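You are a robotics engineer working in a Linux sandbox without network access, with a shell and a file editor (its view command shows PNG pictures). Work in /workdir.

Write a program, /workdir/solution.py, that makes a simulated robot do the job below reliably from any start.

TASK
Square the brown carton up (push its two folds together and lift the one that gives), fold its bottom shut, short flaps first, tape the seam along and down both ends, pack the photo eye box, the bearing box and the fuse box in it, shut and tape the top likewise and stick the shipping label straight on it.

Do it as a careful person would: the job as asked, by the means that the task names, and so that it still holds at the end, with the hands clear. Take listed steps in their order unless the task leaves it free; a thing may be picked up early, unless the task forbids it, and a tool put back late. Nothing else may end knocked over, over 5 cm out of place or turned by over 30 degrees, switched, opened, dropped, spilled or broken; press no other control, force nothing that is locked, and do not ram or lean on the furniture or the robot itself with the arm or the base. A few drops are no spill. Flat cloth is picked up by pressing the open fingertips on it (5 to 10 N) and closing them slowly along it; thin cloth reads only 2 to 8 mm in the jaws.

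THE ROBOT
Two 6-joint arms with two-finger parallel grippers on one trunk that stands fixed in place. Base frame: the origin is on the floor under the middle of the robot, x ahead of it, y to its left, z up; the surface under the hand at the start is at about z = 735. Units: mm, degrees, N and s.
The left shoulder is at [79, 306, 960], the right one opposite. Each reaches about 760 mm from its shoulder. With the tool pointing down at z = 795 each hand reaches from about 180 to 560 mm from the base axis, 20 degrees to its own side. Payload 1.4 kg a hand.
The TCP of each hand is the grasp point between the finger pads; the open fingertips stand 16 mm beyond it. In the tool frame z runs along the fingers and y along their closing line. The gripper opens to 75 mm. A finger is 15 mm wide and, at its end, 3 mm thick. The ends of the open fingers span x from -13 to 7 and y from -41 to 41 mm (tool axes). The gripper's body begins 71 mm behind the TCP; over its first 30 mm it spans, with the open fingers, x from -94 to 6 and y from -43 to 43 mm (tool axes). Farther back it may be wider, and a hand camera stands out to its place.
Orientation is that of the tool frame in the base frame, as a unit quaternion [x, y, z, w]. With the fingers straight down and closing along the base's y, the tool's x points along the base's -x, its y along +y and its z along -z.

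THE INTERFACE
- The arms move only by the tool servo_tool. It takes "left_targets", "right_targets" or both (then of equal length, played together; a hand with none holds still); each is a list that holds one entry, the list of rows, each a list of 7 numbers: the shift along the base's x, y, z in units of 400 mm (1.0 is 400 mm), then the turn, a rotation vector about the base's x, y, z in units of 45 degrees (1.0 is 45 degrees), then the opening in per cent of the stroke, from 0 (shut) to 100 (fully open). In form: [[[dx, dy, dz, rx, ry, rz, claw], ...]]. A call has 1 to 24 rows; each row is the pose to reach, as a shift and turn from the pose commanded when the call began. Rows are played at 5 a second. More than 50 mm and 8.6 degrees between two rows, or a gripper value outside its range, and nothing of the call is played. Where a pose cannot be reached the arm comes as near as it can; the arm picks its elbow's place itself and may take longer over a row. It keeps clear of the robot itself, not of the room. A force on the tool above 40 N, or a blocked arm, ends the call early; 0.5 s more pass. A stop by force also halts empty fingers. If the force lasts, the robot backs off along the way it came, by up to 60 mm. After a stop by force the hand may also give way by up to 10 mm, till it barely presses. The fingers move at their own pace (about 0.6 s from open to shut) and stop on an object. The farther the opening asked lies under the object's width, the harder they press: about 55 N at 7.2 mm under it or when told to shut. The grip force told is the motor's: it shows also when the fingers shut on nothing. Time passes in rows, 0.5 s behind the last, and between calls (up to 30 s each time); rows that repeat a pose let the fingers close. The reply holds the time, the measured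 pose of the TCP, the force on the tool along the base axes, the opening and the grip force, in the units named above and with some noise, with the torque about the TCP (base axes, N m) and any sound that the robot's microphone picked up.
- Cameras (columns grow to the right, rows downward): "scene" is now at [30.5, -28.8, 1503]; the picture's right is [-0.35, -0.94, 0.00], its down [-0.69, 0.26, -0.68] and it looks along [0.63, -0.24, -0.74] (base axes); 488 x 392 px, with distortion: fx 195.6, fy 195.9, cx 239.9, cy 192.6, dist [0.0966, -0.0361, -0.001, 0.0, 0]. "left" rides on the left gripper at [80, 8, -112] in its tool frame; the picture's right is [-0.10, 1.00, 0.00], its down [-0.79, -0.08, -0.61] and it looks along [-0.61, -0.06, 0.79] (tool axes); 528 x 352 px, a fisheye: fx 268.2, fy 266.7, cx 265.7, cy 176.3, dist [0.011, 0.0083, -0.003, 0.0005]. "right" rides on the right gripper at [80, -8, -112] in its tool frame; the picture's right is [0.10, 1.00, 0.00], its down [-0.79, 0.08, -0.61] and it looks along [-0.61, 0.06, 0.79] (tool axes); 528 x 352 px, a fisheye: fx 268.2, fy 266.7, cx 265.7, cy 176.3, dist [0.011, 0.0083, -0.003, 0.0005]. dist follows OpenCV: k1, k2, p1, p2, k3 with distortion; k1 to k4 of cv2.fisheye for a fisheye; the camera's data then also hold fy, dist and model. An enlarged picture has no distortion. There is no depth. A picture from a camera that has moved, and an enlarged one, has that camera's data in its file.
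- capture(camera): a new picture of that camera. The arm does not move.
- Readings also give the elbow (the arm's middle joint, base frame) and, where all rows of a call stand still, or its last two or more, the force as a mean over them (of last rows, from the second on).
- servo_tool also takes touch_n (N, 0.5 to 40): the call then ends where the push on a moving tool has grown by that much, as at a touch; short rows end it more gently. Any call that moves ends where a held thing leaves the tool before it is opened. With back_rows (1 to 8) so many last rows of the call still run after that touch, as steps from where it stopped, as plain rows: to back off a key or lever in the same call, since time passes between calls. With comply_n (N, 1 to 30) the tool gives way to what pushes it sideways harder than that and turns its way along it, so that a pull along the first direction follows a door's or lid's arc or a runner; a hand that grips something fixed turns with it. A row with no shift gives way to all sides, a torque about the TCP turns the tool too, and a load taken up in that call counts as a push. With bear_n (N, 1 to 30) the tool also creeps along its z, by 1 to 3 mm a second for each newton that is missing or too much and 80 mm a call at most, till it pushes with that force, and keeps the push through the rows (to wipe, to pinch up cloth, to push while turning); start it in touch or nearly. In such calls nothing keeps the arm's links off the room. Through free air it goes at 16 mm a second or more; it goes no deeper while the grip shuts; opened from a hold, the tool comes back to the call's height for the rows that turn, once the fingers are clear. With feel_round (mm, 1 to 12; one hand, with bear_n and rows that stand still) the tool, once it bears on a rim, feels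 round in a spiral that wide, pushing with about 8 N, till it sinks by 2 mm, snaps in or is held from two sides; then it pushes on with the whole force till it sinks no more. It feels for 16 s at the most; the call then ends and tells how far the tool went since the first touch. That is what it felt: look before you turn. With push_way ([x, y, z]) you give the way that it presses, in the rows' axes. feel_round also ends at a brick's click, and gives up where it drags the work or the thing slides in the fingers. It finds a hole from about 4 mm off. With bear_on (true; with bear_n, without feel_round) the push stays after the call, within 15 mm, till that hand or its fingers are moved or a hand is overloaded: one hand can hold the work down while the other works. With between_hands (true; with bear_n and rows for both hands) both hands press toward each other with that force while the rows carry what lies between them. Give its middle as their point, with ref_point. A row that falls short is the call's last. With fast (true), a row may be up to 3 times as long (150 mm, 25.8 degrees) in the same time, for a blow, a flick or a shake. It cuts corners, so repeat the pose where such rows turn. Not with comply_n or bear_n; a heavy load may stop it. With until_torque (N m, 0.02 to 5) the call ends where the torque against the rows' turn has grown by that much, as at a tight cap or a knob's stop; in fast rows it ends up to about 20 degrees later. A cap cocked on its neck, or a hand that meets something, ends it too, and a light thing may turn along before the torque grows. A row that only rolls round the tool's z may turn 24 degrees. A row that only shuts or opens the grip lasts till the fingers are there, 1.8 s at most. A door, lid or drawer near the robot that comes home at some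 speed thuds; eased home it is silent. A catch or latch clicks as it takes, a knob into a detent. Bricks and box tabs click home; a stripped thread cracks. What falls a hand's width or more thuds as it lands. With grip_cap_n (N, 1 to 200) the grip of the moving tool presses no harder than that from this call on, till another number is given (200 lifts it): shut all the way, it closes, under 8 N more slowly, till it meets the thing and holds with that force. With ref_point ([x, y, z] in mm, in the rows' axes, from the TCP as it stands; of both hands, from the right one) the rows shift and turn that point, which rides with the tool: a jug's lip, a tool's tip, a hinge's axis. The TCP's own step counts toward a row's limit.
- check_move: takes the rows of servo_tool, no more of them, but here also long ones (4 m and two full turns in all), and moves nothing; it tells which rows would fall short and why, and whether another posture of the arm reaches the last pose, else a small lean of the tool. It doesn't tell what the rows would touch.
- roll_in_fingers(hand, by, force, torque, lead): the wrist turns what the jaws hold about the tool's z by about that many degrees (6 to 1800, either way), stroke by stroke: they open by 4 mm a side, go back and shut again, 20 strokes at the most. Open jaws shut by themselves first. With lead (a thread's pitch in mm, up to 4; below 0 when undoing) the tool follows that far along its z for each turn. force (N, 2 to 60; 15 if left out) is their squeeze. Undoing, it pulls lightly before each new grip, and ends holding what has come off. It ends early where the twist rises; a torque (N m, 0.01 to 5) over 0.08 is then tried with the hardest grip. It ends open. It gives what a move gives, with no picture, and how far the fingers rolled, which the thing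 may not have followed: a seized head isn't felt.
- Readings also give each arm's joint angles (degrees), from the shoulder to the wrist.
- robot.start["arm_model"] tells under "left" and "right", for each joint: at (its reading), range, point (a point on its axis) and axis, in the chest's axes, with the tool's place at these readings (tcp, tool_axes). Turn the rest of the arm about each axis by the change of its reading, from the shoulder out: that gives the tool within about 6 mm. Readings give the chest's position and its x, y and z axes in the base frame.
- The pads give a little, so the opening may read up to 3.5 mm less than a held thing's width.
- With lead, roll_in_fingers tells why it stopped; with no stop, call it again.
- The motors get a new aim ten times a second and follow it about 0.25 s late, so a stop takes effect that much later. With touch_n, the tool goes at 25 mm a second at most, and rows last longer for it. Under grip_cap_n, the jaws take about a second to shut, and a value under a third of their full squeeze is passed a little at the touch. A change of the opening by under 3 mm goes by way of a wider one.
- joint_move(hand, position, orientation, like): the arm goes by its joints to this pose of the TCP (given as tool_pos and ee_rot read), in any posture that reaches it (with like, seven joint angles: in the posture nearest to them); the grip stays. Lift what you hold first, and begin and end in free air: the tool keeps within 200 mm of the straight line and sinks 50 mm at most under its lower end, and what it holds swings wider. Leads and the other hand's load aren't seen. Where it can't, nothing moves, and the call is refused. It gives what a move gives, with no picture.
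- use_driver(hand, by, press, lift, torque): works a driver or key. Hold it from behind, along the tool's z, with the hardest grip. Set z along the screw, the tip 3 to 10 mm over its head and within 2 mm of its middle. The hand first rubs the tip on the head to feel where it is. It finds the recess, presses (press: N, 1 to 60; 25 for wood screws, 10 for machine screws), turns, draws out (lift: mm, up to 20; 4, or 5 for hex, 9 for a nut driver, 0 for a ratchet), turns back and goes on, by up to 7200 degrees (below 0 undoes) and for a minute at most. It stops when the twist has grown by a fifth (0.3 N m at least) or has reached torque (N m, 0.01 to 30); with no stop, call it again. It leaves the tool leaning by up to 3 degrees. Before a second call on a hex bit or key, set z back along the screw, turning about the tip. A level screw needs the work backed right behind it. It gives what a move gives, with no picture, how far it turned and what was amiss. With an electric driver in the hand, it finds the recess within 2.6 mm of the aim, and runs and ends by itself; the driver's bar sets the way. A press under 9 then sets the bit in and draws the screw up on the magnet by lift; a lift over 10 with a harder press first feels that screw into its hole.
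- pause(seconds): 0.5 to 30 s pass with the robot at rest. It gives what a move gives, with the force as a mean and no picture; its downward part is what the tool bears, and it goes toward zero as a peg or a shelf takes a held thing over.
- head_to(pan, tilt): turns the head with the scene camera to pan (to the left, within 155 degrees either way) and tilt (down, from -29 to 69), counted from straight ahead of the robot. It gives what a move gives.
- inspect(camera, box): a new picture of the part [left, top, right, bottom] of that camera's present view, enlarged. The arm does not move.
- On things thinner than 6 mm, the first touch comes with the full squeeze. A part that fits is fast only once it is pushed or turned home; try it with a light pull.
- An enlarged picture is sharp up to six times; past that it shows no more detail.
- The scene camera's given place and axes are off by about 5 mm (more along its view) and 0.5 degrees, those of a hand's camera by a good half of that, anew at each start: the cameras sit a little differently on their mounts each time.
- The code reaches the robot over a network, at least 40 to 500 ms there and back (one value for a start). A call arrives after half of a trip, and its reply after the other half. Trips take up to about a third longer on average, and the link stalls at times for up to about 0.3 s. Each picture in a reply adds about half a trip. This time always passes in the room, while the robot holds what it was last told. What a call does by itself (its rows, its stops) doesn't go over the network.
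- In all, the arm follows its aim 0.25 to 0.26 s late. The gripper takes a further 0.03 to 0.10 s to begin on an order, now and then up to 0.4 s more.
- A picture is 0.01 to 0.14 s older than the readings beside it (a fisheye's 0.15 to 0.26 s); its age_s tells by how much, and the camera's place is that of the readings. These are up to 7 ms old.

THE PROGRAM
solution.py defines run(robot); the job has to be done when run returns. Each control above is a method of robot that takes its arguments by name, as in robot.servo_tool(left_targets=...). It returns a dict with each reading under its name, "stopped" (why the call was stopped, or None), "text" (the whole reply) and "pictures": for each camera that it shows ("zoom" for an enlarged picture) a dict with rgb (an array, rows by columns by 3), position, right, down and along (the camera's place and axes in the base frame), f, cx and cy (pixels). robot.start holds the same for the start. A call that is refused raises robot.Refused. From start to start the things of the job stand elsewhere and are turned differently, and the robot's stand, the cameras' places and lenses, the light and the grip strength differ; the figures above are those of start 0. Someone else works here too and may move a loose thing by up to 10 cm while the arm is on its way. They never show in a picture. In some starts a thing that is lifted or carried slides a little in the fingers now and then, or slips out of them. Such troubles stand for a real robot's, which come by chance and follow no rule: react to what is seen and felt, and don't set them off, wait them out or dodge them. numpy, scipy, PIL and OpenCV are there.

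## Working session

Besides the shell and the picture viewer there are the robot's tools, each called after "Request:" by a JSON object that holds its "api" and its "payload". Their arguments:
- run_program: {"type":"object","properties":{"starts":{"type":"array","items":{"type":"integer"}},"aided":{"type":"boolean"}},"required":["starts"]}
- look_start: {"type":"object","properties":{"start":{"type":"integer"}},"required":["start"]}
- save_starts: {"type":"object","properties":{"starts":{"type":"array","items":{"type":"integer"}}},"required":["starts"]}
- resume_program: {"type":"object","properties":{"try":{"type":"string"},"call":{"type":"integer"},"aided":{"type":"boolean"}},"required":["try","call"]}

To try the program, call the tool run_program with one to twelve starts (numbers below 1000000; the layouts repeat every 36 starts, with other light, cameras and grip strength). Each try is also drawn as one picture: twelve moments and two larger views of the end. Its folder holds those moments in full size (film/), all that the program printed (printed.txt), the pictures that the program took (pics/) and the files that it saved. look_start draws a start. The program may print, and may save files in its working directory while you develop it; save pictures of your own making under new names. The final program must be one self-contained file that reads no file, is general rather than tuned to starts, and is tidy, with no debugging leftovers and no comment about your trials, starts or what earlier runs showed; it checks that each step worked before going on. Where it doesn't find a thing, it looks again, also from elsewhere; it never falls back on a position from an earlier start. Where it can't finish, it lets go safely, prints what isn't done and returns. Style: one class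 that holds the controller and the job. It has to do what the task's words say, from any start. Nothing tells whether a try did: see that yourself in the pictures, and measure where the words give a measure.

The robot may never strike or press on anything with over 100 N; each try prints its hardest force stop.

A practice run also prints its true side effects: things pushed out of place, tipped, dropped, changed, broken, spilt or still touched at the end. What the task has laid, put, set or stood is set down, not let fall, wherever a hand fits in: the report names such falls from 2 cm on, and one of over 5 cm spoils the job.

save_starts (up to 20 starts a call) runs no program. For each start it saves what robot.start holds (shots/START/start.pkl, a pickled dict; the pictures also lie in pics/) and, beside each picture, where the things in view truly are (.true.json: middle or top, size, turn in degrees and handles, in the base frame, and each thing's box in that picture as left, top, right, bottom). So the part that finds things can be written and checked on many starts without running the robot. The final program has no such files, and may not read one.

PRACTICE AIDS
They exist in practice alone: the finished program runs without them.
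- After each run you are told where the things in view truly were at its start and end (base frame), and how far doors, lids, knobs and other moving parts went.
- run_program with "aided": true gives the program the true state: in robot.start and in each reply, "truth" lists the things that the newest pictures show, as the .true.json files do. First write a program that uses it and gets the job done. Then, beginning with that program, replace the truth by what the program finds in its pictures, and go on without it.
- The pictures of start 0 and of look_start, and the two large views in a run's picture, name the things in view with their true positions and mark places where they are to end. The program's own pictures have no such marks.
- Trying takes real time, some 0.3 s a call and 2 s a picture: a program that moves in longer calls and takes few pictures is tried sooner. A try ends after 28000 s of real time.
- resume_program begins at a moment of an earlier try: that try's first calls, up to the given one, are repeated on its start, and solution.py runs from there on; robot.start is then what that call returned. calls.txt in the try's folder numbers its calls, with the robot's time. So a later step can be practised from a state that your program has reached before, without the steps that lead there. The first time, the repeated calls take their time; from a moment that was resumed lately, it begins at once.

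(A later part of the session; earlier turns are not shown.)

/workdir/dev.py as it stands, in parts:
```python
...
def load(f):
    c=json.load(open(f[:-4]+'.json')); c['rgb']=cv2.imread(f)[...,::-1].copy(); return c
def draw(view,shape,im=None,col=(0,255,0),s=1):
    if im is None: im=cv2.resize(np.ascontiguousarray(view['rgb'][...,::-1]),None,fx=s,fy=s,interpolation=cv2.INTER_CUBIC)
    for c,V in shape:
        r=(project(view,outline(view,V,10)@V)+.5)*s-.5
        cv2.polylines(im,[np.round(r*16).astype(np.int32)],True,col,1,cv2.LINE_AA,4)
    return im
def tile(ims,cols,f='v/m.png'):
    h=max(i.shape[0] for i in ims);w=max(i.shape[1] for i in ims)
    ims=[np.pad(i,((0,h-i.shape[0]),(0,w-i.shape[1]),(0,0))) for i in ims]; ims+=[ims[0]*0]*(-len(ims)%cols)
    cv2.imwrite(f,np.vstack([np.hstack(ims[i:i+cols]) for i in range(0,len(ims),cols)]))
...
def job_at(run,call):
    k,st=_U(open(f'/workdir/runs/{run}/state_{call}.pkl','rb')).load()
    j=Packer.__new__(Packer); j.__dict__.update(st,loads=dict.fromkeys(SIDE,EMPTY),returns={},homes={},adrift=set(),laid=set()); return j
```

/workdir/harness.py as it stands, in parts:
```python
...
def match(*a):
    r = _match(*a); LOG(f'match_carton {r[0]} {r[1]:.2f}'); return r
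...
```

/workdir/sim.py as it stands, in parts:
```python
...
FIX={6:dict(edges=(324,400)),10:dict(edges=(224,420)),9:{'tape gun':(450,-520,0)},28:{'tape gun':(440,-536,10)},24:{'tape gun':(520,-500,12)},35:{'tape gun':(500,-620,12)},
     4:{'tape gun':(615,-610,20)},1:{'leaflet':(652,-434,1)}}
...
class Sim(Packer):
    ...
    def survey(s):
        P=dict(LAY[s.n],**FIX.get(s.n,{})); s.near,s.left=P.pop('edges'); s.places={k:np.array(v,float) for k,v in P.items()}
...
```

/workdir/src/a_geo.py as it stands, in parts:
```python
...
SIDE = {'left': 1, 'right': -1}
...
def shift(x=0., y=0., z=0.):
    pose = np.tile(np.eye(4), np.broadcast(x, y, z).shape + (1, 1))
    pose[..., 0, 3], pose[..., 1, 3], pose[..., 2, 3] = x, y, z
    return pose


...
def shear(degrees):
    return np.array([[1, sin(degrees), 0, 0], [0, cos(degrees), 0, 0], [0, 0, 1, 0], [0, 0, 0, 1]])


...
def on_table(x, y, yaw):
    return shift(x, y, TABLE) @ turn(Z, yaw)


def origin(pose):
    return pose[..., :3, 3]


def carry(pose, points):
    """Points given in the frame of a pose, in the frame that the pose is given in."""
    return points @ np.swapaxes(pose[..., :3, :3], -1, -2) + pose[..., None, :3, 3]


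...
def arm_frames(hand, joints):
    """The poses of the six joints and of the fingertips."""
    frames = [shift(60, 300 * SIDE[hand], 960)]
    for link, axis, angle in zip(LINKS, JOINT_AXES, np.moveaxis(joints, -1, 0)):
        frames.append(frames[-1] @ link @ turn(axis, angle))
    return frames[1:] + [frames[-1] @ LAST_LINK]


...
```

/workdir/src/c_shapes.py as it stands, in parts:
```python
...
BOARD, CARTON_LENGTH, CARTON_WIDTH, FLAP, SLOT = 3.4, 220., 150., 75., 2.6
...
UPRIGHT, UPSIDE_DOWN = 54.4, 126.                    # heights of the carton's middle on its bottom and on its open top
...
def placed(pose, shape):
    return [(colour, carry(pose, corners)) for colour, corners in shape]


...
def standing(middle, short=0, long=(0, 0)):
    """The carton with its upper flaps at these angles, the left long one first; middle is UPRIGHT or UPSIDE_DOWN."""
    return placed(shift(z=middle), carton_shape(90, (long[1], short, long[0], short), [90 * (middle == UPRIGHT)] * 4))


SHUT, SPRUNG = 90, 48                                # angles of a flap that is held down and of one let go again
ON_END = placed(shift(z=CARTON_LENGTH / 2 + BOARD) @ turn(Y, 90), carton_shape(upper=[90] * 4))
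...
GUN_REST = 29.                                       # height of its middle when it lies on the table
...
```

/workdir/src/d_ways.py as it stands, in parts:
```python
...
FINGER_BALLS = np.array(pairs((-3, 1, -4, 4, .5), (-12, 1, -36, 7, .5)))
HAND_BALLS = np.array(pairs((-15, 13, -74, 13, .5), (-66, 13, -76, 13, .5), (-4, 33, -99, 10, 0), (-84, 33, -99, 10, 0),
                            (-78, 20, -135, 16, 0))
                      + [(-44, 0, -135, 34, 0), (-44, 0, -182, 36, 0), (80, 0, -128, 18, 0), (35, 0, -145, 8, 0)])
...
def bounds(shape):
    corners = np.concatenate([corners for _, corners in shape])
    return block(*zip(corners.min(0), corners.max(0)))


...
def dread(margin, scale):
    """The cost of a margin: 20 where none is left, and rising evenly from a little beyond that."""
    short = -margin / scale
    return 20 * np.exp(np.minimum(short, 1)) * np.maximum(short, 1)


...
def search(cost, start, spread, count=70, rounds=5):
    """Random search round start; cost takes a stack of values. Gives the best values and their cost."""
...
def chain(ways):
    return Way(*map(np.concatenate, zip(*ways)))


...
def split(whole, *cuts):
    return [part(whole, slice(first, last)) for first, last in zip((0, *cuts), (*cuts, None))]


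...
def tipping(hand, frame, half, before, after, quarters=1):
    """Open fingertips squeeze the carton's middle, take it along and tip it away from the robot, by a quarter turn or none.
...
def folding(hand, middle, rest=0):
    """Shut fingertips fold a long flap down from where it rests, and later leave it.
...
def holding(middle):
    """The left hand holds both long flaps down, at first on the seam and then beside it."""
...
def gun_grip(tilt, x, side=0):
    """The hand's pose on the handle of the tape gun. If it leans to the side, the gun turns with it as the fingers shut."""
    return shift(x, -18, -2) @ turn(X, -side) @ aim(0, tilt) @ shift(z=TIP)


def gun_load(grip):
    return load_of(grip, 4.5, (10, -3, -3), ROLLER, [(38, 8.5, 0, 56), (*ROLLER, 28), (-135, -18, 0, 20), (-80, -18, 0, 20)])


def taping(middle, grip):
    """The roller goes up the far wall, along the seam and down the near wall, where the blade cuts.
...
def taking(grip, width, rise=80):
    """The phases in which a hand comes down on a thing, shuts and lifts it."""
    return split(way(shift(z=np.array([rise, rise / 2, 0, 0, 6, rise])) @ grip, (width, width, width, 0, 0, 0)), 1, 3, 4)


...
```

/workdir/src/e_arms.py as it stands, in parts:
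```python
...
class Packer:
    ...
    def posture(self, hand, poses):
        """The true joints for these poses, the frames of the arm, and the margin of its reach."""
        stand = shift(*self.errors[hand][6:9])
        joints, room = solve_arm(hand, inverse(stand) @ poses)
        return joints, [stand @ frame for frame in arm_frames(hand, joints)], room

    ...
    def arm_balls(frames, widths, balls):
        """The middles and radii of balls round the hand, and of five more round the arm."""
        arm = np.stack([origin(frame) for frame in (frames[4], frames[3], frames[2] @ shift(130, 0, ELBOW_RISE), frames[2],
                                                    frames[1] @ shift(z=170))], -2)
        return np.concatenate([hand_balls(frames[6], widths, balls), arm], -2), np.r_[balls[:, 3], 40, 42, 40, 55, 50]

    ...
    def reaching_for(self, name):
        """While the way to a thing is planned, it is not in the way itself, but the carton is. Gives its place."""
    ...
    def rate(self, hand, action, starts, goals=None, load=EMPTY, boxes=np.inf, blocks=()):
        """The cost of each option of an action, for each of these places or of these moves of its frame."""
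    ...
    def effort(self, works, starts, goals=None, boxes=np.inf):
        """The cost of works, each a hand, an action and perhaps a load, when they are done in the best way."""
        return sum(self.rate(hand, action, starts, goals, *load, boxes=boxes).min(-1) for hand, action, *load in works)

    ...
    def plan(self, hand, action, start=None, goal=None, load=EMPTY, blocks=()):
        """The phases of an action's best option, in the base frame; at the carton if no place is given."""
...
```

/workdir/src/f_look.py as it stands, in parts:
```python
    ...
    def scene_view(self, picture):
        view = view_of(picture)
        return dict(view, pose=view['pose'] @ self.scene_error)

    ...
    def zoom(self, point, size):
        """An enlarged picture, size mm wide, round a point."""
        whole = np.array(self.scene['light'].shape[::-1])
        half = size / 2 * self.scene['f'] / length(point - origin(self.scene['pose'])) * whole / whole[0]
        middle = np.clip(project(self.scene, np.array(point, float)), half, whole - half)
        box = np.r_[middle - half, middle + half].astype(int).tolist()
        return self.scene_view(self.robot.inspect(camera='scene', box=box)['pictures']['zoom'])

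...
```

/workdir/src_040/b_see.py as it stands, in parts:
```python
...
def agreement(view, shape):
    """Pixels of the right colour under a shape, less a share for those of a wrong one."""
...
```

```bash
cd /workdir && cat >> dev.py <<'E'
def zoom_at(run,call):
    """the zoom picture of this inspect call"""
    calls=[int(l.split()[0]) for l in open(f'/workdir/runs/{run}/calls.txt') if 'inspect' in l]
    return sorted(glob.glob(f'/workdir/runs/{run}/pics/*zoom.png'))[calls.index(call)]
def zoom_after(run,call):
    return zoom_at(run,min(int(l.split()[0]) for l in open(f'/workdir/runs/{run}/calls.txt') if 'inspect' in l and int(l.split()[0])>call))
E
cat > t5.py <<'E'
from dev import *
j=job_at('042_start3',416)
motion = shift(), CARTON_WIDTH / 2 + BOARD, j.middle, j.middle, 0
st=np.array([374,-152,6.6]); go=np.array([406.1,16.8,11.6])
a=tipping('right',*motion); c=j.rate('right',a,st,go); print(c.min(),c.argmin())
w=chain(j.plan('right',a,st,go)); q,fr,room=j.posture('right',w.poses)
m,r=j.arm_balls(fr,w.widths,np.vstack([FINGER_BALLS,HAND_BALLS]))
for i in (3,8,12,16): print(origin(w.poses[i]).round(),q[i].round(),'low',(m[i,:,2]-r-735).round()[4:])
ims=[]
for s,calls in ((25,(220,235)),(8,(220,229)),(27,(243,251)),(16,(267,276))):
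  for call in calls:
    j=job_at(f'042_start{s}',call); f=zoom_after(f'042_start{s}',call); v=j.scene_view(load(f)); out=[]; im=None
    for shape,col in ((ON_END,(0,255,0)),(standing(UPRIGHT),(0,0,255)),(standing(UPSIDE_DOWN,SHUT,(SHUT,SHUT)),None)):
        F=lambda x: placed(on_table(*x[:3])@shear(x[3]),shape)
        val,share=j.match(v,F,j.places['carton'][None],0); out.append('%.2f %5.0f'%(share,agreement(v,F(val))))
        if col: im=draw(v,F(val),im,col)
    print(s,call,out); ims.append(im)
tile(ims[:4],4)
E
python t5.py
```

```text
0.027375811630888452 1
[ 383. -231.  789.] [-18.  54. 102.  46.  54.  46.] low [ 79.  60.  39.  20. 103.  86.  39.  22.  54.  44.  58.  81. 170. 153.  78. 144. 252. 331. 281.]
[ 396. -174.  789.] [ -9.  52. 105.  34.  57.  59.] low [ 79.  60.  39.  20. 103.  86.  39.  22.  54.  44.  58.  81. 170. 153.  78. 148. 256. 338. 285.]
[ 409. -118.  789.] [  0.  52. 105.  23.  57.  73.] low [ 79.  60.  39.  20. 103.  86.  39.  22.  54.  44.  58.  81. 170. 153.  78. 150. 258. 339. 286.]
[422. -61. 789.] [  8.  54. 102.  14.  57.  84.] low [ 79.  60.  39.  20. 103.  86.  39.  22.  54.  44.  58.  81. 170. 153.  78. 148. 255. 333. 283.]
25 220 ['0.63 19085', '0.48 17963', '0.43 17876']
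25 235 ['0.55 16481', '0.56 17973', '0.65 17942']
8 220 ['0.48 18485', '0.39 17217', '0.49 17063']
8 229 ['0.57 17886', '0.84 19003', '0.76 18876']
27 243 ['0.50 20936', '0.29 19223', '0.35 18957']
27 251 ['0.18 19011', '0.79 20229', '0.78 20093']
16 267 ['0.58 19434', '0.32 17878', '0.36 17607']
16 276 ['0.25 18995', '0.89 20339', '0.78 20167']
```

View /workdir/v/m.png

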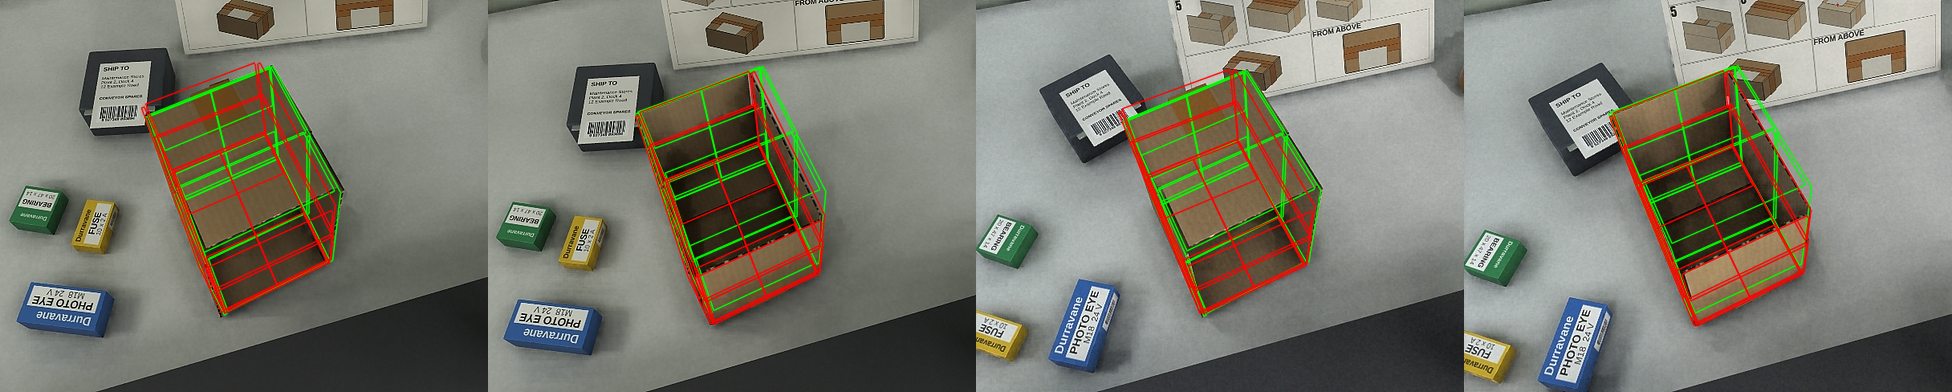

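```bash
cd /workdir && cat > t5.py <<'E'
from dev import *
j=job_at('042_start3',416)
for q in ([1,49,114,6,60,69],[1,49,114,6,60,-69]):
    fr=[shift(*j.errors['right'][6:9])@f for f in arm_frames('right',np.array(q,float)+j.errors['right'][:6])]; m,r=j.arm_balls(fr,np.array(48.),np.vstack([FINGER_BALLS,HAND_BALLS]))
    print(origin(fr[6]).round(),(m[:,2]-r-735).round()[4:], m[16].round())
j.doubt=0; j.places={'carton':j.places['carton']}
import itertools
def tap(middle,grip,dn=0):
    return taping(middle,grip)
for middle in (UPRIGHT,UPSIDE_DOWN):
  seam,side=holding(middle); base=[(h,folding(h,middle)) for h in SIDE]+[('left',seam),('left',side)]
  for near in (200,300,382):
    j.near=near; hull=bounds(standing(middle,SHUT)); out=[]
    for tilt,x in ((15,-45),(21,-45),(27,-45),(33,-45),(21,-32),(27,-32),(40,-45)):
        g=gun_grip(tilt,x); works=base+[('right',taping(middle,g),gun_load(g))]
        def cost(p):
            corners=carry(on_table(*p.T),hull); return j.effort(works,p)+dread(corners[...,0].min(-1)-near+25,8)
        p,c=search(cost,(470,-160,-5),(50,70,12),60,6)
        out.append('%d/%d:%s %.0f(%.0f)'%(tilt,x,p.round().astype(int),c,j.effort(works[-1:],p)))
    print(middle,near,*out,sep='  ')
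E
python t5.py | sed -E 's/\[ +/[/g; s/ +/ /g'
```

```text
[409. -111. 801.] [96. 57. 61. 22. 116. 81. 60. 25. 68. 46. 63. 83. 164. 150. 79. 148. 260. 352. 295.] [350. -187. 917.]
[426. -151. 731.] [33. 27. 79. 73. 38. 33. 108. 103. 113. 110. 63. 83. -33. 24. 79. 148. 260. 352. 295.] [397. -299. 720.]
54.4 200 15/-45:[454 -55 5] 8(4) 21/-45:[425 -104 6] 10(5) 27/-45:[413 -85 10] 13(8) 33/-45:[462 -43 2] 14(10) 21/-32:[423 -93 8] 8(3) 27/-32:[476 -74 -2] 10(6) 40/-45:[484 -102 -5] 18(12)
54.4 300 15/-45:[454 -55 5] 8(4) 21/-45:[473 -74 0] 11(6) 27/-45:[425 -93 8] 15(9) 33/-45:[459 -41 3] 14(10) 21/-32:[428 -96 7] 9(3) 27/-32:[468 -58 1] 10(6) 40/-45:[484 -102 -5] 18(12)
54.4 382 15/-45:[492 -134 -6] 17(5) 21/-45:[498 -130 -8] 17(6) 27/-45:[497 -116 -7] 17(8) 33/-45:[493 -110 -6] 20(10) 21/-32:[493 -131 -7] 16(5) 27/-32:[494 -114 -7] 16(6) 40/-45:[492 -120 -7] 23(12)
126.0 200 15/-45:[383 -79 8] 6(2) 21/-45:[417 -94 3] 6(3) 27/-45:[427 -93 0] 6(3) 33/-45:[410 -94 1] 6(3) 21/-32:[393 -72 8] 5(2) 27/-32:[405 -67 6] 6(3) 40/-45:[402 -121 -1] 13(9)
126.0 300 15/-45:[423 -92 3] 6(3) 21/-45:[424 -98 1] 6(3) 27/-45:[425 -90 0] 6(3) 33/-45:[419 -109 -1] 7(3) 21/-32:[431 -84 1] 6(3) 27/-32:[431 -84 0] 6(3) 40/-45:[413 -130 -4] 15(9)
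126.0 382 15/-45:[476 -150 -9] 58(9) 21/-45:[487 -167 -13] 45(13) 27/-45:[487 -167 -14] 55(22) 33/-45:[485 -196 -18] 77(21) 21/-32:[474 -113 -7] 65(23) 27/-32:[488 -164 -14] 46(15) 40/-45:[482 -211 -20] 145(60)
```

```bash
cd /workdir && cat > t5.py <<'E'
from sim import *
FIX[4]['tape gun']=(625,-616,25)
for n in range(36):
    j=Sim(n,0); j.survey(); j.places['carton']=np.array([450,-100,0.]); j.shape=standing(UPRIGHT)
    for h in SIDE: j.errors[h][:]=0
    with j.reaching_for('tape gun') as p:
        def c(tilt,x,side,rise=100): return j.rate('right',[(0,taking(shift(z=GUN_REST)@gun_grip(tilt,x,side),52,rise))],p).min()
        row=[min(c(t,-43,0),2+c(t,-43,7)) for t in (21,27,33)]
        if row[0]>3:
            far=sorted((round(c(t,x,s,45)+s/3),t,x,s) for t in (21,33,47,58) for x in (-45,-70,-95,-125) for s in (0,7,14))[:3]
            print(n,p.round(),np.round(row),far)
E
python t5.py
```

```text
3 [ 514. -654.   20.] [154.  10.   3.] [(0, 33, -125, 0), (0, 47, -125, 0), (0, 47, -95, 0)]
4 [ 625. -616.   25.] [831. 691. 555.] [(4, 47, -125, 7), (5, 33, -125, 14), (5, 47, -125, 14)]
6 [ 618. -530.   -8.] [20.  1.  0.] [(0, 21, -125, 0), (0, 21, -95, 0), (0, 21, -70, 0)]
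11 [ 486. -670.   20.] [28.  5.  2.] [(0, 47, -125, 0), (0, 47, -95, 0), (0, 47, -70, 0)]
```

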